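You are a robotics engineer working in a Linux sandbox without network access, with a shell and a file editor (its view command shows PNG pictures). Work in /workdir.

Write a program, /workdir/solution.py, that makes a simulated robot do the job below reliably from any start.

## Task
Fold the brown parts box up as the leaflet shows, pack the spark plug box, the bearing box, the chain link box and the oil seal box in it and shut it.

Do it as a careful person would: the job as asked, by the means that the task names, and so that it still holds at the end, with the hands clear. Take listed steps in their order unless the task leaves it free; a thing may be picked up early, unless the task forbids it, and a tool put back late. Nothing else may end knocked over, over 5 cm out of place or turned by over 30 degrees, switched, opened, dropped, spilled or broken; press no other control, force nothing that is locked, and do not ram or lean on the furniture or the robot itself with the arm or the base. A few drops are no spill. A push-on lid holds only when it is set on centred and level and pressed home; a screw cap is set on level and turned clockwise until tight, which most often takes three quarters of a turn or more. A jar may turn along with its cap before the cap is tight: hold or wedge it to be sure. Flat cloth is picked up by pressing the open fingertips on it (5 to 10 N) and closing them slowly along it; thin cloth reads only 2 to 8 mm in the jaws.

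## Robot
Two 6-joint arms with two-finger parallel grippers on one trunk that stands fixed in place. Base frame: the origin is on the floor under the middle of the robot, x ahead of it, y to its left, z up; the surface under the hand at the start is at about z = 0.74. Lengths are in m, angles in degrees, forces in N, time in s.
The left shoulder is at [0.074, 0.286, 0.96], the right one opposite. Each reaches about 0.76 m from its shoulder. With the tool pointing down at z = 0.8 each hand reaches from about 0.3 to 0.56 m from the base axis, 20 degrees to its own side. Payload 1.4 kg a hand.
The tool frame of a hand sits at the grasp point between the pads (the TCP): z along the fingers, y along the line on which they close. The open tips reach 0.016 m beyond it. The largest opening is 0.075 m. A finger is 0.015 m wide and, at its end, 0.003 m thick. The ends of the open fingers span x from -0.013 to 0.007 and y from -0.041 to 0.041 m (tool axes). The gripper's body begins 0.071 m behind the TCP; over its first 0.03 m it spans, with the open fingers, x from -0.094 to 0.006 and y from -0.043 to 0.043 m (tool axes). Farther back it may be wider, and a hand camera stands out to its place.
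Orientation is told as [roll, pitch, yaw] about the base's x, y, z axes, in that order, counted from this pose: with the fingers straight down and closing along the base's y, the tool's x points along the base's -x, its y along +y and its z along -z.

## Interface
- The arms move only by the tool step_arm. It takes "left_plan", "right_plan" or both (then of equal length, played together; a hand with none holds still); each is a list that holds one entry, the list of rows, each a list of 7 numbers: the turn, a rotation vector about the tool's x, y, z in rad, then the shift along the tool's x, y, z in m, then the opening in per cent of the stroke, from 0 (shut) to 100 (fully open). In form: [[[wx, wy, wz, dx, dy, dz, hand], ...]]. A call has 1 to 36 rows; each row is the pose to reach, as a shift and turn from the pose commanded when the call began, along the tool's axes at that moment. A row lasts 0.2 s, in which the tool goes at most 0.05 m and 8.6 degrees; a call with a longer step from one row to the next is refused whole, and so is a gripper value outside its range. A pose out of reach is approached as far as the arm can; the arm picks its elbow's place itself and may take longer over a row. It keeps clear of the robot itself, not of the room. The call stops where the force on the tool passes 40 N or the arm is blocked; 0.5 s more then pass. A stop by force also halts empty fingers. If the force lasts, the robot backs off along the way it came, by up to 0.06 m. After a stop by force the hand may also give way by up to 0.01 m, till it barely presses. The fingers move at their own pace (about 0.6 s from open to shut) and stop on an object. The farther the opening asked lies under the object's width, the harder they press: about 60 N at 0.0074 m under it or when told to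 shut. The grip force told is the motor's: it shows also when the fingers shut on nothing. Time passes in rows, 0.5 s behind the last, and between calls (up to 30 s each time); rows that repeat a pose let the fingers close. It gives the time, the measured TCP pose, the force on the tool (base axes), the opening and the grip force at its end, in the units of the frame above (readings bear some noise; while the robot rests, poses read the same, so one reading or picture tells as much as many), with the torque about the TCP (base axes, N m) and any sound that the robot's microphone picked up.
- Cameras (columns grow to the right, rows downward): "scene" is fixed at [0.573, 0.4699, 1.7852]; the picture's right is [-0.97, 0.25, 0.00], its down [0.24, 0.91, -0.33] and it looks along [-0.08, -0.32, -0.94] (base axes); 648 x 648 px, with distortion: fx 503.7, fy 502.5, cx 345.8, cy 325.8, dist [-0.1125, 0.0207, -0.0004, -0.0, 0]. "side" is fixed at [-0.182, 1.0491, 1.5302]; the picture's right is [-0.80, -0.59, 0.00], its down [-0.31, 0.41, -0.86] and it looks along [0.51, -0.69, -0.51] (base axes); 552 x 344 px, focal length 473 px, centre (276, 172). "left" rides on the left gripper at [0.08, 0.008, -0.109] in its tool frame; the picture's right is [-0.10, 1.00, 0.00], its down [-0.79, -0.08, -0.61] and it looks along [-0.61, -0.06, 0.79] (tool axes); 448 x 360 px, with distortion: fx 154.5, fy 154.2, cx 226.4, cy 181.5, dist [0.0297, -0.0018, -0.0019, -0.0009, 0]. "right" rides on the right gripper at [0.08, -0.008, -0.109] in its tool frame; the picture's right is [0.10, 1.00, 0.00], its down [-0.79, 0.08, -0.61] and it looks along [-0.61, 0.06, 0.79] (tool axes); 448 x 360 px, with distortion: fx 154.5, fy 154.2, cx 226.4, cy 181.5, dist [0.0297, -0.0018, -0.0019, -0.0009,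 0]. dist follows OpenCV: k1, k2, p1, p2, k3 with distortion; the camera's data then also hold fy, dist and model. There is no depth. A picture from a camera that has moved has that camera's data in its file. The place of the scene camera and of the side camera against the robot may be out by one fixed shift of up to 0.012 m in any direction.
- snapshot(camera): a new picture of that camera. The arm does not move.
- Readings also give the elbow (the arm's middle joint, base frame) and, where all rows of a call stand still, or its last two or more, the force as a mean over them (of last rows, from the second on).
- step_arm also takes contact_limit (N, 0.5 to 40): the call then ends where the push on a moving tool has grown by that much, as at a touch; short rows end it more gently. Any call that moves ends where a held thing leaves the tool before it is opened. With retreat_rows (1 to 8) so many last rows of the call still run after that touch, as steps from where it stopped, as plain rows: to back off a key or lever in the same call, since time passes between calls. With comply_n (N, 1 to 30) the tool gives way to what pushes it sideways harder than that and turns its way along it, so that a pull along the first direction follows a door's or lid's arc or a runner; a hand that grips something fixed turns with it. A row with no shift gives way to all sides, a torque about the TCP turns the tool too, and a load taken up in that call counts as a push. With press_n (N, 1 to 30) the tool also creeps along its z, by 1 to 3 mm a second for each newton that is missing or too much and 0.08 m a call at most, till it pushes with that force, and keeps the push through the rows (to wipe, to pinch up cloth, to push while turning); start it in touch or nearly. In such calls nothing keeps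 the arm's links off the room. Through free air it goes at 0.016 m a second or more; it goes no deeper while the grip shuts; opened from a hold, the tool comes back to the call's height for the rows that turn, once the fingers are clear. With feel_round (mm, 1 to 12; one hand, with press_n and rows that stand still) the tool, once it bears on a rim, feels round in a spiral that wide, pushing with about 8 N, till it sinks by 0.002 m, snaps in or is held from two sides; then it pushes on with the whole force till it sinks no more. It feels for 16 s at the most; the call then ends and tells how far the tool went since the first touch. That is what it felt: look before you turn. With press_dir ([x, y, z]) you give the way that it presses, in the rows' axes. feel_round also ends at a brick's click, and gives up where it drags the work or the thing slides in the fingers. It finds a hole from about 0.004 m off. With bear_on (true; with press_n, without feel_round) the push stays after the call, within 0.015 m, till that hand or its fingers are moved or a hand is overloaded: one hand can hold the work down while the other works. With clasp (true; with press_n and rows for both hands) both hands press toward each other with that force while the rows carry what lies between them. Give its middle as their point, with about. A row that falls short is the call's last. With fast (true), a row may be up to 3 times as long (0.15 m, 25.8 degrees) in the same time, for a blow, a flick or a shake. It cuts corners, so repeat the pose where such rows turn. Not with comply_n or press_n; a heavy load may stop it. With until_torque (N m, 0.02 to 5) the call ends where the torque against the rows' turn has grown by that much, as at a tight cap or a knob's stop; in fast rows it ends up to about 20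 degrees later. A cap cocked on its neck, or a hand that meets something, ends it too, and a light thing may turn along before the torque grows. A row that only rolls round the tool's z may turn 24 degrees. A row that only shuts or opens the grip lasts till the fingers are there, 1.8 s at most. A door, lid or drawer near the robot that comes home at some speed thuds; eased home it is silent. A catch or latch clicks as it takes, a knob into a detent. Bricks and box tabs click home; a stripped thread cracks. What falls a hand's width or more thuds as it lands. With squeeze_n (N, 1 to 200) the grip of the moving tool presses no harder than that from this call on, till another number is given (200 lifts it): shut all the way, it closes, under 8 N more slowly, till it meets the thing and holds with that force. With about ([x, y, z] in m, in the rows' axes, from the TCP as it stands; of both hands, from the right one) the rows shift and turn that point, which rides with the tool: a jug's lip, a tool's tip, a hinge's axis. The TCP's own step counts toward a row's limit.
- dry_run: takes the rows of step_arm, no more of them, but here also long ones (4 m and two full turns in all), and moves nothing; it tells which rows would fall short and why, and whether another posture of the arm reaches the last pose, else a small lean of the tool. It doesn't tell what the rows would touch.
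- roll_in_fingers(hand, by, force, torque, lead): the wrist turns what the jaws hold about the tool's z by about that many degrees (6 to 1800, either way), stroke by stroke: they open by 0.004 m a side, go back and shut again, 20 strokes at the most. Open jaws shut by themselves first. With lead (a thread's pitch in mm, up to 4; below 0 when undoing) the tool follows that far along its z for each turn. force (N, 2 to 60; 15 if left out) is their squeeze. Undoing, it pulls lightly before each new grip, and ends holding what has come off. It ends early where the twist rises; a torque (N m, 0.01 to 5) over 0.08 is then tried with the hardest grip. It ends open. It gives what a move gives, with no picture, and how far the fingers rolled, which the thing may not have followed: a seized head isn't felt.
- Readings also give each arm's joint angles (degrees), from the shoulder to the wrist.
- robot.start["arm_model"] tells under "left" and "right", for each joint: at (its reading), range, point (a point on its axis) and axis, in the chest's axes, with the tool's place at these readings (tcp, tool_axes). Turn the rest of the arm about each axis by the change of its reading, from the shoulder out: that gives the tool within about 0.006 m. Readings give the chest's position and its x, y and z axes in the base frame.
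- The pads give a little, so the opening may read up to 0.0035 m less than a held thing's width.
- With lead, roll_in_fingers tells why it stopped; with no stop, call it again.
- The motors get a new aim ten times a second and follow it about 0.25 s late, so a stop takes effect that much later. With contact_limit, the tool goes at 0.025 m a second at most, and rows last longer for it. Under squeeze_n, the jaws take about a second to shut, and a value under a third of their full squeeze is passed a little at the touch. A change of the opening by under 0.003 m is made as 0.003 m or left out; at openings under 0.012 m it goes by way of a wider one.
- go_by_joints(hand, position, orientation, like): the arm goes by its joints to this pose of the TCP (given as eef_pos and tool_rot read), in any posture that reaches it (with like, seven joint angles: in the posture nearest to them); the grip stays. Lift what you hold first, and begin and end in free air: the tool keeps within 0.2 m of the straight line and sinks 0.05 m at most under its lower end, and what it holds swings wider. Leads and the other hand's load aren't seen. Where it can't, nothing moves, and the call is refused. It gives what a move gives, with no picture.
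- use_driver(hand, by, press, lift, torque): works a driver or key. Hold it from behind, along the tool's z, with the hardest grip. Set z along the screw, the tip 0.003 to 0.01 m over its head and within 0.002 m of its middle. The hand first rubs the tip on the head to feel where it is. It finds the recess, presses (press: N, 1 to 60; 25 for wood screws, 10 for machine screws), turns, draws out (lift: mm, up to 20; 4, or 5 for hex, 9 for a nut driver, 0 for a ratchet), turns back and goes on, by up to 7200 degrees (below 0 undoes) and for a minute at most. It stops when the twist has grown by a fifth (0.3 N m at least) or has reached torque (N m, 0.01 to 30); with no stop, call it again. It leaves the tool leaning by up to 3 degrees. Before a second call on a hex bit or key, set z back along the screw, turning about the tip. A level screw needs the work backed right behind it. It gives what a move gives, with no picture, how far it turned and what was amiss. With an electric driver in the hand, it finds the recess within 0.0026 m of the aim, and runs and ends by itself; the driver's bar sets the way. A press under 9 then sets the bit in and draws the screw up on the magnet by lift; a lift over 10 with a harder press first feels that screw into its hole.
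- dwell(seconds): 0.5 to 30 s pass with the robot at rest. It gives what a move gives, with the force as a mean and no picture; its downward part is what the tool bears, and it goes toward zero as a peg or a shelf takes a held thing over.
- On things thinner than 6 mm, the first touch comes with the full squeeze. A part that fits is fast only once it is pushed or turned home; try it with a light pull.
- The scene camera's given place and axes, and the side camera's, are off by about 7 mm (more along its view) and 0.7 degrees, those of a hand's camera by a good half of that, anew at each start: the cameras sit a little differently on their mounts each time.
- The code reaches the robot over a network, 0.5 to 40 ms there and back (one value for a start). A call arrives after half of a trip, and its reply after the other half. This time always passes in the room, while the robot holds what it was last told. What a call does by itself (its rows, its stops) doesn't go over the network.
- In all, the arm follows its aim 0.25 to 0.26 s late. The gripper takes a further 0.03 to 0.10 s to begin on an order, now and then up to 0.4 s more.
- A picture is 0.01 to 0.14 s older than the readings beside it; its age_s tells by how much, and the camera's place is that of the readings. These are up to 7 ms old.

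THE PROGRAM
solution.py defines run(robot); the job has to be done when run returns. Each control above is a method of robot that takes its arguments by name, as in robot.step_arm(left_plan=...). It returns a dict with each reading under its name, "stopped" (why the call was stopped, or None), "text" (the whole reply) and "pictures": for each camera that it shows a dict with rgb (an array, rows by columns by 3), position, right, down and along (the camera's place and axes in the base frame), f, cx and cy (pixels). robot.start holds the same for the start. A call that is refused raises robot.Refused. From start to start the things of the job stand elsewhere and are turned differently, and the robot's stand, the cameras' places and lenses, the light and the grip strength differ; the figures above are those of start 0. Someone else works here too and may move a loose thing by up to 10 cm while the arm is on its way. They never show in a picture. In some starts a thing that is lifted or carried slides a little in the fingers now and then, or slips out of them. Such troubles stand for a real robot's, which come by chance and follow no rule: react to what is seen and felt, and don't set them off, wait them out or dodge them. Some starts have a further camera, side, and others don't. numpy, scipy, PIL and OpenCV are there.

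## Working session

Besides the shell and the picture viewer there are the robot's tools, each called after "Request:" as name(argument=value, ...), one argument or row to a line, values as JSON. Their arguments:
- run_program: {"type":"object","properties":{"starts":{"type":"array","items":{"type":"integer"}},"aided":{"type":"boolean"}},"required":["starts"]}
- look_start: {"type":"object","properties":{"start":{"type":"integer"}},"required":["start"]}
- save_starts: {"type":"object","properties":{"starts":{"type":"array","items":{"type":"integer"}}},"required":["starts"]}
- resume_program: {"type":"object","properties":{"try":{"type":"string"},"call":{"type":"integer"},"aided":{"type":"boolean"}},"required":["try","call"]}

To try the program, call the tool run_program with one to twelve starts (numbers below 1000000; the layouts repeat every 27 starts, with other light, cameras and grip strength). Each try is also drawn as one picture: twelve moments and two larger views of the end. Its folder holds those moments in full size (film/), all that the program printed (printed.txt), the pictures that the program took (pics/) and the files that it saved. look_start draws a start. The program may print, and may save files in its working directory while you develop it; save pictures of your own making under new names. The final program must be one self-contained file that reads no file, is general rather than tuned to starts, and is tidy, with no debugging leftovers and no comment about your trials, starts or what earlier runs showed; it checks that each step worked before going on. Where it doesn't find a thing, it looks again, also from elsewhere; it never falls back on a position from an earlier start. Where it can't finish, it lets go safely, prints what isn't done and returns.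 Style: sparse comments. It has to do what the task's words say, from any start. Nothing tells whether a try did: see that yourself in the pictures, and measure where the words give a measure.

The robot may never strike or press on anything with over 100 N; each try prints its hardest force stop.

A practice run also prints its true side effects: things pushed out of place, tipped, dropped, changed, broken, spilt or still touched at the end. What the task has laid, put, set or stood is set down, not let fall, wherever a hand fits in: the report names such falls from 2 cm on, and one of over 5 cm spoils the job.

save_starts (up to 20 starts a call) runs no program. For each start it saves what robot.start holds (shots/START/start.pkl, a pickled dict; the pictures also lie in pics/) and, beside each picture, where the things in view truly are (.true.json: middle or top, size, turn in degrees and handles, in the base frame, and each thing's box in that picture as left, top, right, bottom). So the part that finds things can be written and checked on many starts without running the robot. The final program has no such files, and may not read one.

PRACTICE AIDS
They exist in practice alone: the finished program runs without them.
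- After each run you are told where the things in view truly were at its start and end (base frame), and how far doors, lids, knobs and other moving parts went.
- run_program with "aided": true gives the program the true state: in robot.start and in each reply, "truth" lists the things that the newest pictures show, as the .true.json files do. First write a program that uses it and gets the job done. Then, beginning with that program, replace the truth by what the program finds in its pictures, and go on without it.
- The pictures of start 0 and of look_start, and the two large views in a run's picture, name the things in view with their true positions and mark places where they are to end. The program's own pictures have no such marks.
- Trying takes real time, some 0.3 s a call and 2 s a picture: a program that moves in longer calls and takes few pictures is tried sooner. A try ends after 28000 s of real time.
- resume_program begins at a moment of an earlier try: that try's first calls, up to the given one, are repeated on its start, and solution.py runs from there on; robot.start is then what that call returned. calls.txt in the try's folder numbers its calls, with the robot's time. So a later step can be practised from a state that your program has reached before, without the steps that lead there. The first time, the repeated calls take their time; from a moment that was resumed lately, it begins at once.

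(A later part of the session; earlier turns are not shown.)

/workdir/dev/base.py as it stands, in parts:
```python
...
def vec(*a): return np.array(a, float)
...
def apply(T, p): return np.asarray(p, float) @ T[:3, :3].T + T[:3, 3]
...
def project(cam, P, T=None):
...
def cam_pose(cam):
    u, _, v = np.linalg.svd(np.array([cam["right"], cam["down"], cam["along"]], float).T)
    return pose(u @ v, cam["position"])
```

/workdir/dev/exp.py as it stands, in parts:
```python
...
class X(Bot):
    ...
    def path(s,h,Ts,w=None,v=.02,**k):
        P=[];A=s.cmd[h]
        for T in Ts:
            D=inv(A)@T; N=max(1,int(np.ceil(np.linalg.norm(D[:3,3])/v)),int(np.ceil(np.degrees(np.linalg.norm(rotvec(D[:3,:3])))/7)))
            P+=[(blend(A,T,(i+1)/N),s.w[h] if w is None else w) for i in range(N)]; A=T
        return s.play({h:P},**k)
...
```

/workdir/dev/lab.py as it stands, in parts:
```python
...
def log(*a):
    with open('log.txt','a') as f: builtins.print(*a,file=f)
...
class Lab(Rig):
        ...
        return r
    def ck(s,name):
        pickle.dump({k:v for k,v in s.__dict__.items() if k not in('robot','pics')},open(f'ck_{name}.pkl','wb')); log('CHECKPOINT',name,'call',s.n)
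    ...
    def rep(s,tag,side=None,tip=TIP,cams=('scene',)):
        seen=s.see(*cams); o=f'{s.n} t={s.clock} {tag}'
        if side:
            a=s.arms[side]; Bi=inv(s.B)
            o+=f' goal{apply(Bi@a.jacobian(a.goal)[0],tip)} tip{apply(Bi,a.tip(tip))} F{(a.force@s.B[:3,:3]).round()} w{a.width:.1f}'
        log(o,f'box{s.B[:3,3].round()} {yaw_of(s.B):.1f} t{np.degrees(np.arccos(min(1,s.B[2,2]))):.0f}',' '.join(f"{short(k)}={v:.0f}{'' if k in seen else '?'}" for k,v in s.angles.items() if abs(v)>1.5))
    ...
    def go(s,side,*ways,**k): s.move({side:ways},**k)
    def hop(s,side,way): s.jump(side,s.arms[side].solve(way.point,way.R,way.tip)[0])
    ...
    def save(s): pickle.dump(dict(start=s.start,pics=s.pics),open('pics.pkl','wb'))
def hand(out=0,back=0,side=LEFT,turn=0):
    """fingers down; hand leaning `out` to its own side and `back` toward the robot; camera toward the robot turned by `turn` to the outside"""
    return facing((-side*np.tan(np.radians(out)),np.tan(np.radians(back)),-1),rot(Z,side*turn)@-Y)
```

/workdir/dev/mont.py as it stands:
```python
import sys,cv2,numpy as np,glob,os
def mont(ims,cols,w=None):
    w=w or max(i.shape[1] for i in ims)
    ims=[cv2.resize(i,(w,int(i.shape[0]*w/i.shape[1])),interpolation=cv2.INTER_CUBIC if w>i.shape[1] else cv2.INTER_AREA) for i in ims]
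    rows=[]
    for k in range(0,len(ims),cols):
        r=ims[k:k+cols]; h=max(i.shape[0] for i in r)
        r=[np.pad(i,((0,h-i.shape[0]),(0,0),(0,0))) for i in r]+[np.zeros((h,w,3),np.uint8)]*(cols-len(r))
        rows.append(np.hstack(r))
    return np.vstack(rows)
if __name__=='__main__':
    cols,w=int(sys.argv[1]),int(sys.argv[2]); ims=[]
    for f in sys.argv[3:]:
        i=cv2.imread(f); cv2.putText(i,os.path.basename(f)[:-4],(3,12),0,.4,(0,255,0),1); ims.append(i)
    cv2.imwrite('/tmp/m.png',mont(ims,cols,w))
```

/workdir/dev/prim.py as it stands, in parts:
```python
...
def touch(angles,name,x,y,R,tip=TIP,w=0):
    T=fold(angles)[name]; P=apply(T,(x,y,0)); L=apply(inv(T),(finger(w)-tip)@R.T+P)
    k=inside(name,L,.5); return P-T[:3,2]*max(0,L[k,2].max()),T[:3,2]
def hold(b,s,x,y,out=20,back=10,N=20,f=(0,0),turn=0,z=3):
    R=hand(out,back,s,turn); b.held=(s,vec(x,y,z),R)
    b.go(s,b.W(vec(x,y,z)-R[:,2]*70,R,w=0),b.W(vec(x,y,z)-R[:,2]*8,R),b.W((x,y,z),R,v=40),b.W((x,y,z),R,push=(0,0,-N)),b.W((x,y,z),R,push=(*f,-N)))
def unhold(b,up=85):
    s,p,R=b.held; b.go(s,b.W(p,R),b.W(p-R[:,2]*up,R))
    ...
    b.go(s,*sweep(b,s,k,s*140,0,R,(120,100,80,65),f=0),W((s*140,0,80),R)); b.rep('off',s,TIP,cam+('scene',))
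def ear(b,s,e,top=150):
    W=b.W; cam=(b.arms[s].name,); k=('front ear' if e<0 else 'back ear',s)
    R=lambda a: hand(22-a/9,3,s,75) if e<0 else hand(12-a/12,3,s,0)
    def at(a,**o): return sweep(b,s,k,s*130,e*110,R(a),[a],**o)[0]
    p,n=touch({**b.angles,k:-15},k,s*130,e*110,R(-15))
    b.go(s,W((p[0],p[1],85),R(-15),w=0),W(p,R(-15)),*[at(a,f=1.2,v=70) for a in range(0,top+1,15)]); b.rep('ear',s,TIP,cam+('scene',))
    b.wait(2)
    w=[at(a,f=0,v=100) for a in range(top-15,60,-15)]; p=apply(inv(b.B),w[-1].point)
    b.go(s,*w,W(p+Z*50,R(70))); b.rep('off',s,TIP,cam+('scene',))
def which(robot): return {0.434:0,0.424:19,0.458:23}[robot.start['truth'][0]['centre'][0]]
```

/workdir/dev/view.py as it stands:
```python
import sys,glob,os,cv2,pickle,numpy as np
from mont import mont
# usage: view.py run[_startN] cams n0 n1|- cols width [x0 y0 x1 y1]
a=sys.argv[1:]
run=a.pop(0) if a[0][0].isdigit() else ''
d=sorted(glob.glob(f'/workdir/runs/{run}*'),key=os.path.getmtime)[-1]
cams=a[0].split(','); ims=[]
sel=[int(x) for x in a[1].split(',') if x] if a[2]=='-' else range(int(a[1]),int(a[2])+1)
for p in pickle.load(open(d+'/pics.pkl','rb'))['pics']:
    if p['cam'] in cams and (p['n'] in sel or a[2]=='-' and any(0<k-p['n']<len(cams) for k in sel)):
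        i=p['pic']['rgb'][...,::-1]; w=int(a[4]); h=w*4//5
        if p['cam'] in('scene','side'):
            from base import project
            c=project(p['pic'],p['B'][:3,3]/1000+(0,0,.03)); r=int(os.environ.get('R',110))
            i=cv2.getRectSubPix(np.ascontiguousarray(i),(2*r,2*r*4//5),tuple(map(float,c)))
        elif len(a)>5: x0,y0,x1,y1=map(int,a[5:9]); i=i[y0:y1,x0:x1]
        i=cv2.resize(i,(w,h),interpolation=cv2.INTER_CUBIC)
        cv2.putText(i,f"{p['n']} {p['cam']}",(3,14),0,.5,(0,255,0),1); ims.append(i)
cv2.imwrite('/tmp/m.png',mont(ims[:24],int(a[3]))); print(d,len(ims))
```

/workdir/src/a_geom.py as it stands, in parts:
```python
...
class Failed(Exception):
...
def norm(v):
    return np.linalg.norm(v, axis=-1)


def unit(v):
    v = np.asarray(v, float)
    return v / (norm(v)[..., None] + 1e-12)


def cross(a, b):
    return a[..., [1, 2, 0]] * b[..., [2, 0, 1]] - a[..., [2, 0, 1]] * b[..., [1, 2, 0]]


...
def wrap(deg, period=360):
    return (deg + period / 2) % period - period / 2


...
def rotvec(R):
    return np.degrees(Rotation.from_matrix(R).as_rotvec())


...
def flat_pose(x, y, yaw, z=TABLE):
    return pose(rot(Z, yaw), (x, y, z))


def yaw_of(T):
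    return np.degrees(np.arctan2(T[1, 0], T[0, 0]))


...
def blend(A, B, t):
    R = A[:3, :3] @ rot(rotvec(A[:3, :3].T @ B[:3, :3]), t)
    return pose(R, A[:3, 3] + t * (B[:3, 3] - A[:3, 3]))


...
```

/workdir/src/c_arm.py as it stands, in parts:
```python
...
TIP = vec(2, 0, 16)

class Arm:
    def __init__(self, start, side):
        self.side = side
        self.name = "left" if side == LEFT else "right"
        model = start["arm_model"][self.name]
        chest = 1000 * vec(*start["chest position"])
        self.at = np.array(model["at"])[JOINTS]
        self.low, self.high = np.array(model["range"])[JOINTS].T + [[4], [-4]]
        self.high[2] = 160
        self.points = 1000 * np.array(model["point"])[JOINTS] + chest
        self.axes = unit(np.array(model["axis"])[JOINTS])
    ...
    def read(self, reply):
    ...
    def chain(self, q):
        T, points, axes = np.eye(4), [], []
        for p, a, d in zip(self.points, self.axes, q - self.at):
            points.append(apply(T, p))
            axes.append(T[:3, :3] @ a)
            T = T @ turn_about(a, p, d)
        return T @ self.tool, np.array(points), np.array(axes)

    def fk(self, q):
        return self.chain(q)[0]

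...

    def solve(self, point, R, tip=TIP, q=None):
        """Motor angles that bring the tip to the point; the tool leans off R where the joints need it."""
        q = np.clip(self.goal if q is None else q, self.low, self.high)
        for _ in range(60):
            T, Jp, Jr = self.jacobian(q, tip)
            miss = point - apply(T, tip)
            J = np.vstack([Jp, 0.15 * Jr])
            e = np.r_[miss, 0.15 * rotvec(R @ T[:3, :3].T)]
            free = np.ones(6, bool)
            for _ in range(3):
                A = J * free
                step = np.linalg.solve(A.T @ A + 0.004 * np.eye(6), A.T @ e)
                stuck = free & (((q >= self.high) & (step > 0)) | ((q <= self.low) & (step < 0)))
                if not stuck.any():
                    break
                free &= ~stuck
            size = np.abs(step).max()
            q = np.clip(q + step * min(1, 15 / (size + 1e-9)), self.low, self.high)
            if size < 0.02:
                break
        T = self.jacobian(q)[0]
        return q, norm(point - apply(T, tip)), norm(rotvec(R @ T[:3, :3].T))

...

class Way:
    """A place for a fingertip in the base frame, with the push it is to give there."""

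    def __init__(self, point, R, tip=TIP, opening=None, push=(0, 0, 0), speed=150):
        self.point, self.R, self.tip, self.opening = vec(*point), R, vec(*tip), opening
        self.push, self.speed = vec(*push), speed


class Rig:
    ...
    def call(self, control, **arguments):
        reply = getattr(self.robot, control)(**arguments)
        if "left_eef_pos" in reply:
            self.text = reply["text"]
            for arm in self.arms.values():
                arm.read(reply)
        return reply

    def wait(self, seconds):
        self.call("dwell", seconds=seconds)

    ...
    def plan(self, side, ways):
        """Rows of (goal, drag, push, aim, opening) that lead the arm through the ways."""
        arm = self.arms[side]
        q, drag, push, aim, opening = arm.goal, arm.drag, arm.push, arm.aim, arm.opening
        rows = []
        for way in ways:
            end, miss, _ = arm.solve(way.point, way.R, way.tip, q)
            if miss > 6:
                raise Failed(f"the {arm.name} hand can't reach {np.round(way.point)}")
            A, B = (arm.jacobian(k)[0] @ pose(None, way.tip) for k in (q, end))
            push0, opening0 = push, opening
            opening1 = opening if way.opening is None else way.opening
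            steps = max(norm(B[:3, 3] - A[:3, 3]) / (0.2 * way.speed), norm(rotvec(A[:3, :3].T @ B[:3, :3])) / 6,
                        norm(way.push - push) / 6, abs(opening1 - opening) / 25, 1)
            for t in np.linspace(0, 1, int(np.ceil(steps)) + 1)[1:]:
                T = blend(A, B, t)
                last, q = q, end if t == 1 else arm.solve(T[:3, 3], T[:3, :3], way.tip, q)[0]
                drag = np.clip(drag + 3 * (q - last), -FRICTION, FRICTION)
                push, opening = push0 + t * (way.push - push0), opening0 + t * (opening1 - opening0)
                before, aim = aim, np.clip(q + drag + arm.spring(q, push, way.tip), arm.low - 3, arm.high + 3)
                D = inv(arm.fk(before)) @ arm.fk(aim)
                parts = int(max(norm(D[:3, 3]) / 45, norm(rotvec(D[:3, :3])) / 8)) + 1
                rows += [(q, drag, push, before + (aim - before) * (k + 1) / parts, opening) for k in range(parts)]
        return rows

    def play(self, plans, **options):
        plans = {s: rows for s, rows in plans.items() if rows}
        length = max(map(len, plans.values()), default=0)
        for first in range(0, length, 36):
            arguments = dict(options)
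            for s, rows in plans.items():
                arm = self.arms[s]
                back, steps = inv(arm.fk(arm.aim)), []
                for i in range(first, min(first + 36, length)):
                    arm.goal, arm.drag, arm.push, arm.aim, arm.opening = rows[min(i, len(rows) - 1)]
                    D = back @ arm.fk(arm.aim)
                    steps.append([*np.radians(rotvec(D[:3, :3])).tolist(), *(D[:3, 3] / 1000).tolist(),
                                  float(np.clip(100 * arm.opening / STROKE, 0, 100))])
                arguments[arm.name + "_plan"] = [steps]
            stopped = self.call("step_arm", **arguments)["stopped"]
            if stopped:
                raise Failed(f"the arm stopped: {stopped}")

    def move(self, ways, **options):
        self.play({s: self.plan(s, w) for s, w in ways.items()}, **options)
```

View /workdir/runs/022_start0/film.png

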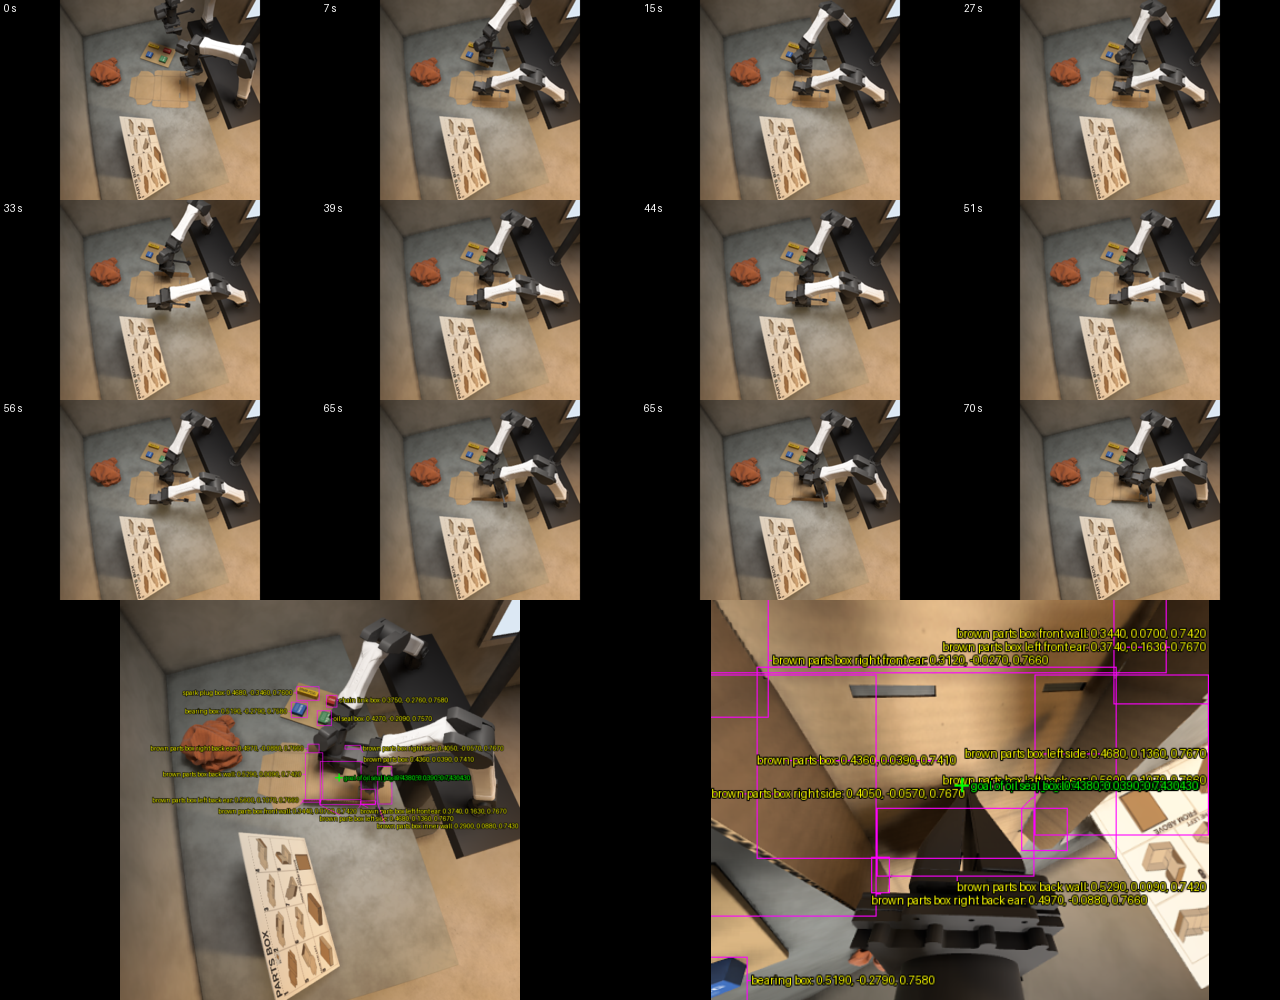

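```bash
cd /workdir; python - <<'E'
s=open('src/c_arm.py').read()
s=s.replace('''

class Arm:''','''


def beads(*capsules):
    return np.array([[*p, r] for a, b, r in capsules for p in np.linspace(a, b, 2 + int(norm(vec(*a) - b) / r))])


HAND = beads(((2, 0, 10), (-6, 0, -10), 9), ((-12, 0, -24), (-32, 0, -52), 22), ((-5, 0, -40), (-8, 0, -60), 18),
             ((-55, 0, -58), (-60, 0, -60), 22), ((-43, 0, -105), (-43, 0, -165), 32),
             *[((-80, y, -86), (-8, y, -86), 17) for y in (-29, 0, 29)],
             ((-15, 0, -150), (85, 0, -132), 7), ((92, 0, -122), (96, 0, -128), 23))


class Arm:''',1)
s=s.replace('''    def solve(self''','''    def bulk(self, q):
        """Spheres (x, y, z, radius) that cover the arm."""
        T, points, axes = self.chain(q + self.offset)
        _, shoulder, elbow, wrist, knuckle, _ = points
        links = beads((shoulder, elbow, 45), (elbow, wrist, 38), (wrist - 15 * axes[3], wrist + 15 * axes[3], 36),
                      (wrist, knuckle, 32), (knuckle, knuckle - 12 * axes[4], 33))
        return np.vstack([np.c_[apply(T, HAND[:, :3]), HAND[:, 3]], links]) + [*self.shift, 0]

    def solve(self''',1)
s=s.replace('''class Way:''','''def gap(a, b):
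    return (norm(a[:, None, :3] - b[:, :3]) - a[:, 3:] - b[:, 3]).min()


class Way:''',1)
open('src/c_arm.py','w').write(s)
s=open('dev/lab.py').read()
s=s.replace('''    def ck(s,name):''','''    def play(s,plans,**o):
        n=max(map(len,plans.values())); Q=lambda k,i: plans[k][min(i,len(plans[k])-1)][0] if k in plans else s.arms[k].q
        g=[gap(s.arms[-1].bulk(Q(-1,i)),s.arms[1].bulk(Q(1,i))) for i in range(n)]
        if min(g)<15: log(f'   gap {min(g):.0f} at row {np.argmin(g)}/{n}')
        super().play(plans,**o)
    def ck(s,name):''',1)
open('dev/lab.py','w').write(s)
E
cat > dev/handview.py <<'E'
import sys; sys.path[:0]=['/workdir/dev','/workdir/src']
from prim import *
from base import project,cam_pose
from mont import mont
o=pickle.load(open('/workdir/dev/offs.pkl','rb')); ims=[]
for run,ns in (('022',(32,)),('021',(32,50))):
  d=pickle.load(open(f'/workdir/runs/{run}_start0/pics.pkl','rb'))
  arms={s:Arm(d['start'],s) for s in(-1,1)}
  for a in arms.values(): a.offset,a.shift=o[0,a.name][:6],o[0,a.name][6:]
  for p in d['pics']:
    if p['n'] not in ns: continue
    c=p['pic']; C=cam_pose(c); C[:3,3]*=1000; k=2.2
    i=(255*(c['rgb'][...,::-1]/255.)**.45).astype('u1'); i=cv2.resize(i,None,fx=k,fy=k,interpolation=cv2.INTER_CUBIC)
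    S=[arms[t].bulk(p['q'][t]) for t in(-1,1)]; D=norm(S[0][:,None,:3]-S[1][:,:3])-S[0][:,3:]-S[1][:,3]; print(run,p['n'],D.min(),np.unravel_index(D.argmin(),D.shape),len(HAND))
    M=np.zeros(i.shape[:2],'u1')
    for s in np.vstack(S): cv2.circle(M,tuple(((project(c,s[:3],C)+.5)*k).astype(int)),int(k*c['f']*s[3]/((s[:3]-C[:3,3])@C[:3,2])),1,-1)
    i[cv2.morphologyEx(M,cv2.MORPH_GRADIENT,np.ones((2,2)))>0]=(0,255,0)
    m=project(c,p['B'][:3,3]+(-40,0,150),C)*k; ims.append(cv2.getRectSubPix(i,(540,540),tuple(map(float,m))))
cv2.imwrite('/tmp/m.png',mont(ims,3))
E
python dev/handview.py
```

```text
022 32 32.1997706828531 (np.int64(27), np.int64(32)) 51
021 32 73.07809677338906 (np.int64(15), np.int64(32)) 51
021 50 75.89456306868246 (np.int64(62), np.int64(73)) 51
```

View /tmp/m.png

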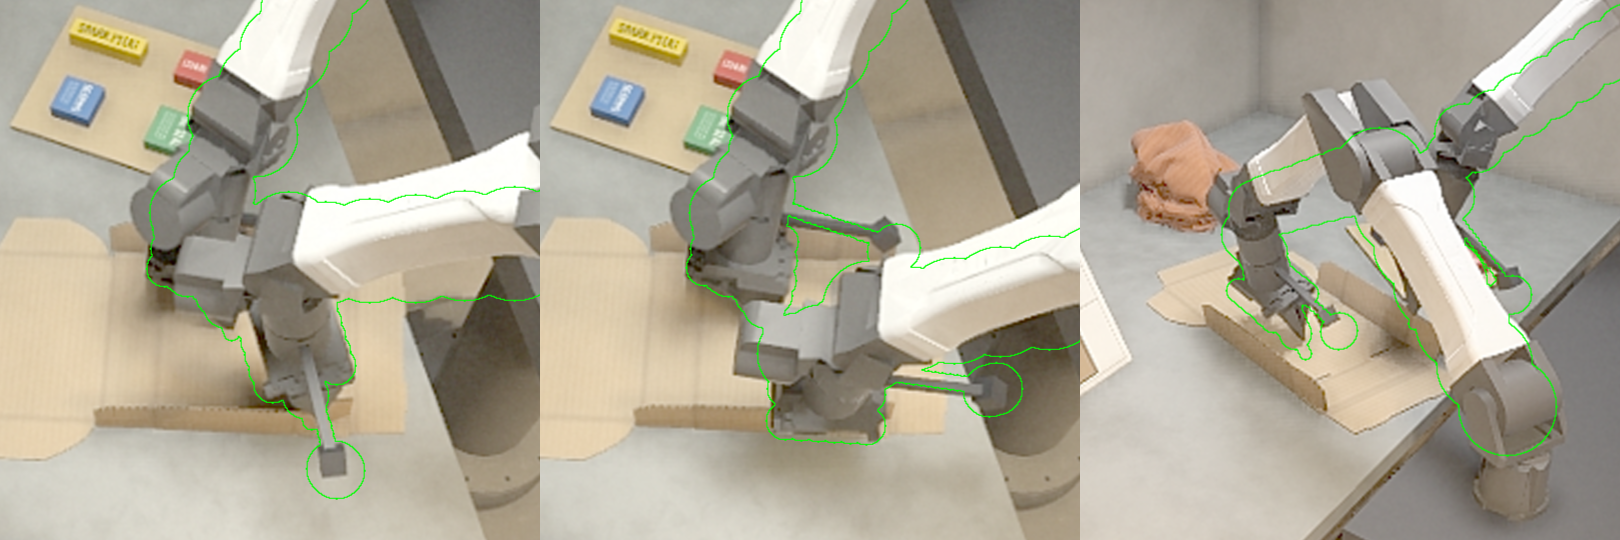

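```bash
cd /workdir; python - <<'E'
s=open('src/c_arm.py').read()
s=s.replace('''        links = beads((shoulder, elbow, 45), (elbow, wrist, 38), (wrist - 15 * axes[3], wrist + 15 * axes[3], 36),
                      (wrist, knuckle, 32), (knuckle, knuckle - 12 * axes[4], 33))''','''        crook = elbow + 55 * cross(unit(wrist - elbow), axes[2])
        links = beads((shoulder, elbow, 45), (crook, wrist, 40), (wrist - 15 * axes[3], wrist + 15 * axes[3], 36),
                      (wrist, knuckle, 32), (knuckle, knuckle - 20 * axes[4], 34))''')
s=s.replace('((92, 0, -122), (96, 0, -128), 23)','((92, 0, -124), (93, 0, -126), 21)')
open('src/c_arm.py','w').write(s)
s=open('dev/lab.py').read()
s=s.replace('''    def play(s,plans''','''    def plan(s,side,ways):
        a=s.arms[side]; q=a.goal; E=[]
        for w in ways: q,m,e=a.solve(w.point,w.R,w.tip,q); E.append(round(e))
        if max(E)>4: log('   lean off',a.name,E)
        return super().plan(side,ways)
    def play(s,plans''',1)
open('dev/lab.py','w').write(s)
s=open('dev/prim.py').read()
a=s.index('def ear(');b=s.index('def which')
s=s[:a]+'''def ear(b,s,e,stops=((-15,0,15,30),(45,60),(75,90),(105,120,135,150))):
    W=b.W; cam=(b.arms[s].name,); k=('front ear' if e<0 else 'back ear',s); I=np.interp; A=dict(b.angles)
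    def R(a):
        if e<0: return hand(I(a,[0,45,90,150],[32,25,12,5]),I(a,[0,45,110,150],[15,28,28,15]),s,I(a,[0,60,120],[-10,-30,0]))
        return hand(I(a,[0,45,90,150],[32,20,8,3]),I(a,[0,45,110,150],[0,0,0,0]),s,0)
    def at(a,f=1.2,v=70):
        p,n=touch({**A,k:a},k,s*I(a,[30,90],[113,128]),e*I(a,[30,90],[120,113]),R(a)); return W(p,R(a),w=0,push=f*n,v=v)
    p=apply(inv(b.B),at(-15).point); b.go(s,W(p-R(0)[:,2]*70,R(0),w=0))
    for st in stops: b.go(s,*map(at,st)); b.rep(f'ear{st[-1]}',s,TIP,cam)
    b.wait(2)
    w=[at(a,f=0,v=100) for a in range(st[-1]-15,60,-15)]; p=apply(inv(b.B),w[-1].point)
    b.go(s,*w,W(p+Z*60,R(70))); b.rep('off',s,TIP,cam+('scene',))
'''+s[b:]
open('dev/prim.py','w').write(s)
E
cat > solution.py <<'E'
import sys
sys.path.insert(0,'/workdir/dev')
from prim import *
def run(robot):
    b=Lab(robot,0,('021','sides'))
    try:
        unhold(b,40); hold(b,RIGHT,35,45,18,N=15)
        ear(b,LEFT,-1); unhold(b)
        b.move({RIGHT:[b.W((150,-60,100),hand(10,10,RIGHT))],LEFT:[b.W((-70,10,100),hand(20,10,LEFT))]})
        hold(b,LEFT,-35,45,18,N=15); ear(b,RIGHT,-1)
        b.rep('ears',cams=('left','right','scene','side')); b.ck('ears')
    finally: b.save()
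E
```

```text
(no output)
```

Request:
resume_program(
  try="021_start0",
  call=29,
  aided=true,
)

```text
start 0: the program ran to its end; ended at 96 s after 35 calls; force stops 0; side effects: pk box is still touched; picture: runs/023_start0/film.png
truly, at the start (base frame, m): brown parts box middle [0.434, 0.036, 0.741], turned -108.0 degrees; spark plug box middle [0.468, -0.346, 0.76], turned 53.0 degrees; brown parts box inside top [0.436, 0.035, 0.743], turned -108.0 degrees; bearing box middle [0.519, -0.279, 0.758], turned 53.0 degrees; chain link box middle [0.375, -0.276, 0.758], turned 53.0 degrees; oil seal box middle [0.427, -0.209, 0.757], turned 53.0 degrees; brown parts box inner wall middle [0.287, 0.083, 0.741], turned to -0.0 degrees (shut 90.0, open 0.0); brown parts box wall top middle [0.314, 0.074, 0.741], turned to -0.0 degrees (shut 90.0, open 0.0); brown parts box front wall middle [0.341, 0.066, 0.741], turned to -0.0 degrees (shut 90.0, open 0.0); brown parts box right front ear middle [0.304, -0.051, 0.741], turned to -0.0 degrees (shut 90.0, open 0.0); brown parts box right side middle [0.397, -0.08, 0.741], turned to 0.0 degrees (shut 90.0, open 0.0); brown parts box left front ear middle [0.378, 0.182, 0.741], turned to -0.0 degrees (shut 90.0, open 0.0); order board middle [0.449, -0.276, 0.744], turned 53.0 degrees; brown parts box left side middle [0.471, 0.152, 0.741], turned to 0.0 degrees (shut 90.0, open 0.0); brown parts box back wall middle [0.527, 0.006, 0.741], turned to -0.0 degrees (shut 90.0, open 0.0); brown parts box right back ear middle [0.489, -0.11, 0.741], turned to 0.0 degrees (shut 90.0, open 0.0)
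truly, at the end (base frame, m): brown parts box middle [0.435, 0.038, 0.741], turned -108.0 degrees; spark plug box middle [0.468, -0.346, 0.76], turned 53.0 degrees; brown parts box inside top [0.437, 0.037, 0.743], turned -108.0 degrees; bearing box middle [0.519, -0.279, 0.758], turned 53.0 degrees; chain link box middle [0.375, -0.276, 0.758], turned 53.0 degrees; oil seal box middle [0.427, -0.209, 0.757], turned 53.0 degrees; brown parts box back wall middle [0.528, 0.008, 0.741], turned to 0.0 degrees (shut 90.0, open 0.0); brown parts box left side middle [0.468, 0.14, 0.765], turned to 65.8 degrees (shut 90.0, open 0.0); brown parts box left back ear middle [0.56, 0.111, 0.764], turned to -1.4 degrees (shut 90.0, open 0.0); brown parts box right front ear middle [0.31, -0.034, 0.765], turned to 0.8 degrees (shut 90.0, open 0.0); brown parts box left front ear middle [0.39, 0.137, 0.777], turned to 80.8 degrees (shut 90.0, open 0.0); brown parts box right side middle [0.403, -0.064, 0.765], turned to 65.7 degrees (shut 90.0, open 0.0); brown parts box front wall middle [0.342, 0.067, 0.742], turned to 0.0 degrees (shut 90.0, open 0.0); brown parts box lid middle [0.615, -0.02, 0.742], turned to -0.0 degrees (shut 90.0, open 0.0); brown parts box right back ear middle [0.495, -0.094, 0.765], turned to -1.1 degrees (shut 90.0, open 0.0); brown parts box left lid wing middle [0.652, 0.085, 0.742], turned to 0.0 degrees (shut 90.0, open 0.0)
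truly, parts that move: brown parts box inner wall turns from 90 (shut) to 0 (open) degrees: -0 at the start, -0 to -0 on the way, -0 at the end; brown parts box wall top turns from 90 (shut) to 0 (open) degrees: -0 at the start, -0 to -0 on the way, -0 at the end; brown parts box front wall turns from 90 (shut) to 0 (open) degrees: -0 at the start, -0 to -0 on the way, 0 at the end; brown parts box right front ear turns from 90 (shut) to 0 (open) degrees: -0 at the start, -1.1 to 0.8 on the way, 0.8 at the end; brown parts box right side turns from 90 (shut) to 0 (open) degrees: 0 at the start, 0 to 78.7 on the way, 65.7 at the end; brown parts box left front ear turns from 90 (shut) to 0 (open) degrees: -0 at the start, -1.4 to 145.8 on the way, 80.8 at the end; brown parts box left side turns from 90 (shut) to 0 (open) degrees: 0 at the start, 0 to 78.1 on the way, 65.8 at the end; brown parts box back wall turns from 90 (shut) to 0 (open) degrees: -0 at the start, -0 to -0 on the way, 0 at the end
```

```bash
cd /workdir; dev/ll | sed 's/ t=[0-9.]*//'; cd dev; python view.py left,right,scene,side 25 200 6 270
```

```text
== 023_start0
34 ear30 goal[ -77.1 -114.6   22.4] tip[ -76.  -119.4   22.4] F[-3.  4. -4.] w0.0 box[435.  38. 740.] -107.6 t0 Rs=79 Lfe=28 Ls=78
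36 ear60 goal[-63.5 -97.7  33. ] tip[ -61.9 -103.    32.7] F[-0. -1. -4.] w0.0 box[435.  38. 740.] -107.5 t0 Rs=79 Lfe=56 Ls=77
38 ear90 goal[-59.2 -78.6  41.6] tip[-58.3 -78.   41.6] F[-1. -1. -4.] w0.0 box[435.  38. 740.] -107.5 t0 Rs=79 Lfe=93 Ls=78
40 ear150 goal[-74.4 -33.3  38.3] tip[-75.7 -28.1  38.8] F[ 0. -6.  2.] w0.0 box[435.  38. 740.] -107.5 t0 Rs=79 Lfe=146 Ls=66
44 off goal[-60.4 -90.1  97.4] tip[-60.5 -84.4  97.4] F[ 0.  1. -4.] w0.0 box[435.  38. 740.] -107.6 t0 Rs=79 Lfe=81 Ls=66
   # 49 ["right hand out of reach, approached as far as the arm can: row 4 (row 4: the arm would meet the robot's body; short by 0.004 m and 0.0 degrees)"]
50 ear30 goal[  77.1 -114.7   22.2] tip[ 131.9 -123.8   35.9] F[ 4. -1.  3.] w0.0 box[435.  38. 740.] -107.6 t0 Rs=79 Lfe=81 Ls=66
52 ear60 goal[ 63.2 -97.7  32.6] tip[ 106.9 -105.9   51. ] F[ 0.  0. -2.] w0.0 box[435.  38. 740.] -107.6 t0 Rs=78 Lfe=81 Ls=66
54 ear90 goal[ 58.7 -78.6  41.2] tip[102.1 -86.6  56.1] F[ 5. -1.  2.] w0.0 box[435.  38. 740.] -107.6 t0 Rs=77 Lfe=81 Ls=66
56 ear150 goal[ 73.9 -33.4  38.1] tip[107.1 -38.1  51.1] F[ 4. -3.  1.] w0.0 box[435.  38. 740.] -107.6 t0 Rs=72 Lfe=81 Ls=66
60 off goal[ 60.4 -90.   97. ] tip[106.4 -99.8 114.5] F[ 1. -1. -3.] w0.0 box[435.  38. 740.] -107.6 t0 Rs=66 Lfe=81 Ls=66
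64 ears box[435.  38. 740.] -107.6 t0 Rs=66 Lfe=81 Ls=66
CHECKPOINT ears call 64
/workdir/runs/023_start0 16
```

View /tmp/m.png

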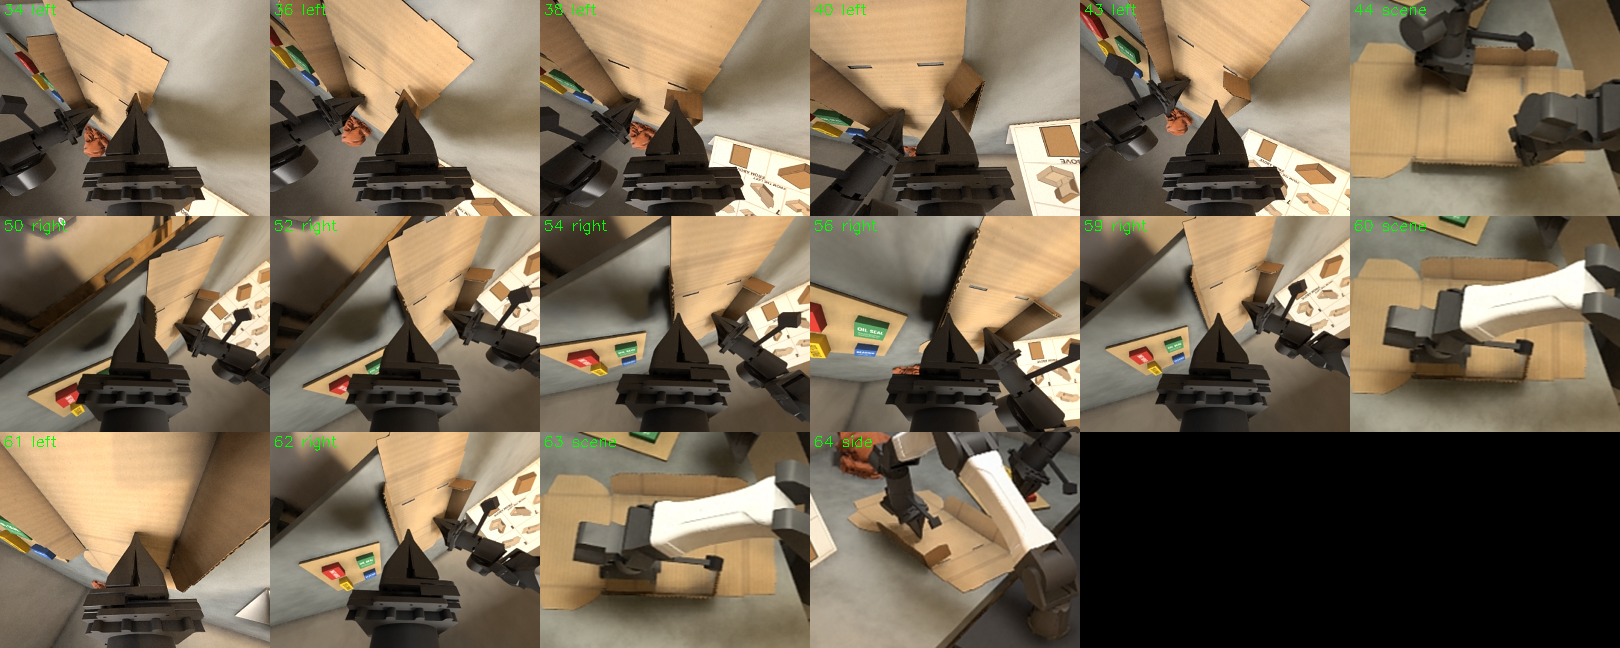

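```bash
cd /workdir; python - <<'E'
s=open('src/c_arm.py').read()
s=s.replace('''        rows = []
        for way in ways:
''','''        legs = []
        for way in ways:
            rows = []
            legs.append(rows)
''')
s=s.replace('''        return rows

    def play''','''        return legs

    def play''')
s=s.replace('''"""Rows of (goal''','''"""For each way, rows of (goal''').replace("that lead the arm through the ways.","that lead the arm there.")
s=s.replace('''        self.play({s: self.plan(s, w) for s, w in ways.items()}, **options)''','''        plans = {s: self.plan(s, w) for s, w in ways.items()}
        if len({len(legs) for legs in plans.values()}) == 1:
            for legs in zip(*plans.values()):
                n = max(map(len, legs))
                for rows in legs:
                    rows[:] = [rows[i * len(rows) // n] for i in range(n)]
        self.play({s: sum(legs, []) for s, legs in plans.items()}, **options)''')
s=s.replace('''            stopped = self.call("step_arm", **arguments)["stopped"]
''','''            stopped = self.call("step_arm", **arguments)["stopped"]
            if "out of reach" in self.text:
                raise Failed("the arm fell short")
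''')
open('src/c_arm.py','w').write(s)
s=open('dev/prim.py').read()
s=s.replace('def which','''def drag(b,goal,N=9,mu=.5):
    B=b.B; R={s:rot(Z,-90)@hand(15,10,s) for s in(-1,1)}
    P={s:apply(inv(B),B[:3,3]+rot(Z,-wrap(yaw_of(goal)-yaw_of(B))/2)@vec(0,-s*122,3)) for s in(-1,1)}
    at=lambda s,t,z=0: apply(blend(B,goal,t),P[s])+z*Z
    b.move({s:[Way(at(s,0,60),R[s],opening=0),Way(at(s,0,8),R[s]),Way(at(s,0),R[s],speed=40),Way(at(s,0),R[s],push=-N*Z)] for s in(-1,1)})
    n=int(max(norm(at(s,1)-at(s,0)) for s in(-1,1))/10)+1
    b.move({s:[Way(at(s,t),R[s],push=-N*Z+mu*N*unit(at(s,t)-at(s,t-.01))) for t in np.linspace(0,1,n+1)[1:]]+[Way(at(s,1),R[s],push=-N*Z),Way(at(s,1),R[s]),Way(at(s,1,70),R[s])] for s in(-1,1)})
    b.rep('dragged')
def which''')
open('dev/prim.py','w').write(s)
E
cat > solution.py <<'E'
import sys,re
sys.path.insert(0,'/workdir/dev')
from prim import *
def probe(b,s,ways):
    a=b.arms[s]; back=inv(a.fk(a.aim)); rows=[]; Q=[]; q=a.goal
    for p,R in ways:
        q=a.solve(vec(*p),R,TIP,q)[0]; Q.append(q); D=back@a.fk(q); rows.append([*np.radians(rotvec(D[:3,:3])).tolist(),*(D[:3,3]/1000).tolist(),100.])
    t=b.call('dry_run',**{a.name+'_plan':[rows]})['text']; m=re.search(r'row (\d+)',t)
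    return t,(Q[int(m[1])-1] if m else None)
def run(robot):
    b=Lab(robot,0)
    try:
        b.hop(LEFT,Way((420,330,860),rot(Z,-90)@hand(0,0,LEFT))); b.hop(RIGHT,Way((420,-100,860),rot(Z,-90)@hand(0,0,RIGHT)))
        a=b.arms[RIGHT]
        for y,z,out,back,turn in ((-50,760,0,0,0),(-50,760,0,15,0),(-50,760,0,30,0),(-50,760,0,45,0),(-50,800,0,15,0),(-50,840,0,0,0),(-150,760,0,30,0),(30,760,0,30,0),(-50,760,0,20,90),(-50,760,0,40,90),(-50,760,0,0,90),(-50,760,30,15,-10)):
            R=rot(Z,-90)@hand(out,back,RIGHT,turn)
            t,q=probe(b,RIGHT,[((x,y,z),R) for x in range(400,100,-10)])
            if q is not None:
                T=a.fk(q); S=a.bulk(q); k=np.argmin((S[:,0]-S[:,3])+1e3*(S[:,2]>900)); log((y,z,out,back,turn),'tip',apply(T,TIP).round(),'cam',apply(T,(92,0,-125)).round(),'near',k,S[k].round(),q.round(),t[t.index('row'):][:70])
            else: log(t[:200])
        for turn in (0,60):
            t,q=probe(b,RIGHT,[((420,y,860),rot(Z,-90)@hand(0,0,RIGHT,turn)) for y in range(-100,0,20)])
        b.hop(LEFT,Way((420,130,860),rot(Z,-90)@hand(0,0,LEFT)))
        for x,z,out,turn in ((420,860,0,0),(420,860,20,0),(340,860,0,0),(400,860,0,70),(400,800,20,0)):
            t,q=probe(b,RIGHT,[((x,y,z),rot(Z,-90)@hand(out,0,RIGHT,turn)) for y in range(-100,140,8)])
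            log(x,z,out,turn,t[:160] if q is None else (round(gap(a.bulk(q),b.arms[LEFT].bulk(b.arms[LEFT].q))),t[t.index('row'):][:90]))
        drag(b,flat_pose(445,60,-90))
        drag(b,flat_pose(445,60,-90))
        b.ck('placed')
    finally: b.save()
E
```

```text
(no output)
```

Request:
run_program(
  starts=[0],
  aided=true,
)

```text
start 0: the program ran to its end; ended at 15 s after 28 calls; force stops 0; side effects: none; picture: runs/024_start0/film.png
truly, at the start (base frame, m): brown parts box middle [0.434, 0.036, 0.741], turned -108.0 degrees; spark plug box middle [0.468, -0.346, 0.76], turned 53.0 degrees; brown parts box inside top [0.436, 0.035, 0.743], turned -108.0 degrees; bearing box middle [0.519, -0.279, 0.758], turned 53.0 degrees; chain link box middle [0.375, -0.276, 0.758], turned 53.0 degrees; oil seal box middle [0.427, -0.209, 0.757], turned 53.0 degrees; brown parts box inner wall middle [0.287, 0.083, 0.741], turned to -0.0 degrees (shut 90.0, open 0.0); brown parts box wall top middle [0.314, 0.074, 0.741], turned to -0.0 degrees (shut 90.0, open 0.0); brown parts box front wall middle [0.341, 0.066, 0.741], turned to -0.0 degrees (shut 90.0, open 0.0); brown parts box right front ear middle [0.304, -0.051, 0.741], turned to -0.0 degrees (shut 90.0, open 0.0); brown parts box right side middle [0.397, -0.08, 0.741], turned to 0.0 degrees (shut 90.0, open 0.0); brown parts box left front ear middle [0.378, 0.182, 0.741], turned to -0.0 degrees (shut 90.0, open 0.0); order board middle [0.449, -0.276, 0.744], turned 53.0 degrees; brown parts box left side middle [0.471, 0.152, 0.741], turned to 0.0 degrees (shut 90.0, open 0.0); brown parts box back wall middle [0.527, 0.006, 0.741], turned to -0.0 degrees (shut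 90.0, open 0.0); brown parts box right back ear middle [0.489, -0.11, 0.741], turned to 0.0 degrees (shut 90.0, open 0.0)
truly, at the end (base frame, m): brown parts box middle [0.445, 0.057, 0.742], turned -98.0 degrees; spark plug box middle [0.468, -0.346, 0.76], turned 53.0 degrees; brown parts box inside top [0.446, 0.057, 0.743], turned -98.0 degrees; bearing box middle [0.519, -0.279, 0.758], turned 53.0 degrees; chain link box middle [0.375, -0.276, 0.758], turned 53.0 degrees; oil seal box middle [0.427, -0.209, 0.757], turned 53.0 degrees; brown parts box right side middle [0.429, -0.064, 0.741], turned to -0.0 degrees (shut 90.0, open 0.0); brown parts box left side middle [0.461, 0.178, 0.742], turned to 0.0 degrees (shut 90.0, open 0.0); brown parts box right back ear middle [0.525, -0.077, 0.742], turned to 0.0 degrees (shut 90.0, open 0.0); brown parts box left front ear middle [0.364, 0.191, 0.742], turned to 0.0 degrees (shut 90.0, open 0.0); brown parts box right front ear middle [0.332, -0.051, 0.742], turned to 0.1 degrees (shut 90.0, open 0.0); brown parts box left back ear middle [0.557, 0.165, 0.742], turned to 0.0 degrees (shut 90.0, open 0.0); brown parts box back wall middle [0.541, 0.044, 0.742], turned to -0.0 degrees (shut 90.0, open 0.0); brown parts box front wall middle [0.348, 0.07, 0.742], turned to 0.0 degrees (shut 90.0, open 0.0); brown parts box wall top middle [0.32, 0.074, 0.742], turned to -0.0 degrees (shut 90.0, open 0.0); brown parts box right lid wing middle [0.621, -0.078, 0.742], turned to 0.0 degrees (shut 90.0, open 0.0)
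truly, parts that move: brown parts box inner wall turns from 90 (shut) to 0 (open) degrees: -0 at the start, -0 to -0 on the way, -0 at the end; brown parts box wall top turns from 90 (shut) to 0 (open) degrees: -0 at the start, -0 to -0 on the way, -0 at the end; brown parts box front wall turns from 90 (shut) to 0 (open) degrees: -0 at the start, -0 to -0 on the way, 0 at the end; brown parts box right front ear turns from 90 (shut) to 0 (open) degrees: -0 at the start, -0 to 0.1 on the way, 0.1 at the end; brown parts box right side turns from 90 (shut) to 0 (open) degrees: 0 at the start, 0 to 0 on the way, -0 at the end; brown parts box left front ear turns from 90 (shut) to 0 (open) degrees: -0 at the start, -0 to -0 on the way, 0 at the end; brown parts box left side turns from 90 (shut) to 0 (open) degrees: 0 at the start, 0 to 0 on the way, 0 at the end; brown parts box back wall turns from 90 (shut) to 0 (open) degrees: -0 at the start, -0 to -0 on the way, -0 at the end
```

```bash
cd /workdir; dev/ll | sed 's/ t=[0-9.]*//'
```

```text
== 024_start0
(-50, 760, 0, 0, 0) tip [164. -38. 761.] cam [ 70. -46. 900.] near 7 [177. -50. 816.  18.] [ 60.  22. 130.  25.  89.  60.] row 24, 25, 26, 27, 28, 29, 30 (row 24: the arm would meet the robot's
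(-50, 760, 0, 15, 0) tip [275. -39. 763.] cam [148. -45. 872.] near 50 [155. -50. 874.  21.] [ 51.  24. 124.  18. 101.  50.] row 13, 14, 15, 16, 17, 18, 19, 20, 21, 22, 23, 24, 25, 26, 27, 28, 29
(-50, 760, 0, 30, 0) tip [315. -39. 765.] cam [164. -44. 838.] near 50 [170. -50. 837.  21.] [ 52.  23. 129.   4. 113.  48.] row 9, 10, 11, 12, 13, 14, 15, 16, 17, 18, 19, 20, 21, 22, 23, 24, 25,
(-50, 760, 0, 45, 0) tip [323. -40. 767.] cam [159. -43. 799.] near 50 [165. -50. 796.  21.] [ 57.  23. 138. -14. 126.  47.] row 8, 9, 10, 11, 12, 13, 14, 15, 16, 17, 18, 19, 20, 21, 22, 23, 24, 
(-50, 800, 0, 15, 0) tip [173. -37. 801.] cam [ 47. -44. 912.] near 9 [170. -50. 876.  18.] [ 67.  10. 133.  28. 103.  66.] row 23, 24, 25, 26, 27, 28, 29, 30 (row 23: the arm would meet the rob
(-50, 840, 0, 0, 0) tip [164. -37. 840.] cam [ 70. -46. 978.] near 7 [177. -50. 896.  18.] [ 60.  10. 123.  43.  89.  60.] row 24, 25, 26, 27, 28, 29, 30 (row 24: the arm would meet the robot's
(-150, 760, 0, 30, 0) tip [ 316. -141.  766.] cam [ 164. -145.  836.] near 50 [ 170. -150.  837.   21.] [ 38.  11. 148.  -8. 107.  34.] row 9, 10, 11, 12, 13, 14, 15, 16, 17, 18, 19, 20, 21, 22, 23, 24, 25,
(30, 760, 0, 30, 0) tip [315.  42. 766.] cam [164.  37. 839.] near 50 [170.  30. 837.  21.] [ 59.  34. 110.  16. 115.  55.] row 9, 10, 11, 12, 13, 14, 15, 16, 17, 18, 19, 20, 21, 22, 23, 24, 25,
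(-50, 760, 0, 20, 90) tip [242. -38. 761.] cam [ 192. -136.  887.] near 27 [188.  32. 846.  17.] [ 68.  27. 126.  17. 108. -23.] row 16, 17, 18, 19, 20, 21, 22, 23, 24, 25, 26, 27, 28, 29, 30 (row 16
(-50, 760, 0, 40, 90) tip [271. -40. 763.] cam [ 180. -136.  864.] near 14 [164.  -5. 899.  32.] [ 73.  31. 131.   1. 127. -22.] row 13, 14, 15, 16, 17, 18, 19, 20, 21, 22, 23, 24, 25, 26, 27, 28, 29
(-50, 760, 0, 0, 90) tip [224. -37. 760.] cam [ 221. -135.  895.] near 32 [201. -40. 862.  17.] [ 62.  29. 118.  30.  89. -28.] row 18, 19, 20, 21, 22, 23, 24, 25, 26, 27, 28, 29, 30 (row 18: the ar
(-50, 760, 30, 15, -10) tip [285. -43. 768.] cam [162. -94. 869.] near 50 [170. -97. 869.  21.] [ 34.  20. 146. -18.  74.  51.] row 12, 13, 14, 15, 16, 17, 18, 19, 20, 21, 22, 23, 24, 25, 26, 27, 28
420 860 0 0 (16, 'row 13, 14, 15, 16, 17, 18, 19, 20, 21, 22, 23, 24, 25, 26, 27, 28, 29, 30 (row 13: the ar')
420 860 20 0 (13, 'row 21, 22, 23, 24, 25, 26, 27, 28, 29, 30 (row 21: the arm would meet the other arm; shor')
340 860 0 0 (5, 'row 17, 18, 19, 20, 21, 22, 23, 24, 25, 26, 27, 28, 29, 30 (row 17: the arm would meet the')
400 860 0 70 (4, 'row 10, 11, 12, 13, 14, 15, 16, 17, 18, 19, 20, 21, 22, 23, 24, 25, 26, 27, 28, 29, 30 (ro')
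400 800 20 0 (-13, 'row 25, 26, 27, 28, 29, 30 (row 25: the arm would meet the other arm; short by 0.008 m and')
25 dragged box[443.  55. 740.] -98.7 t0 
28 dragged box[445.  57. 740.] -97.3 t0 
CHECKPOINT placed call 28
```

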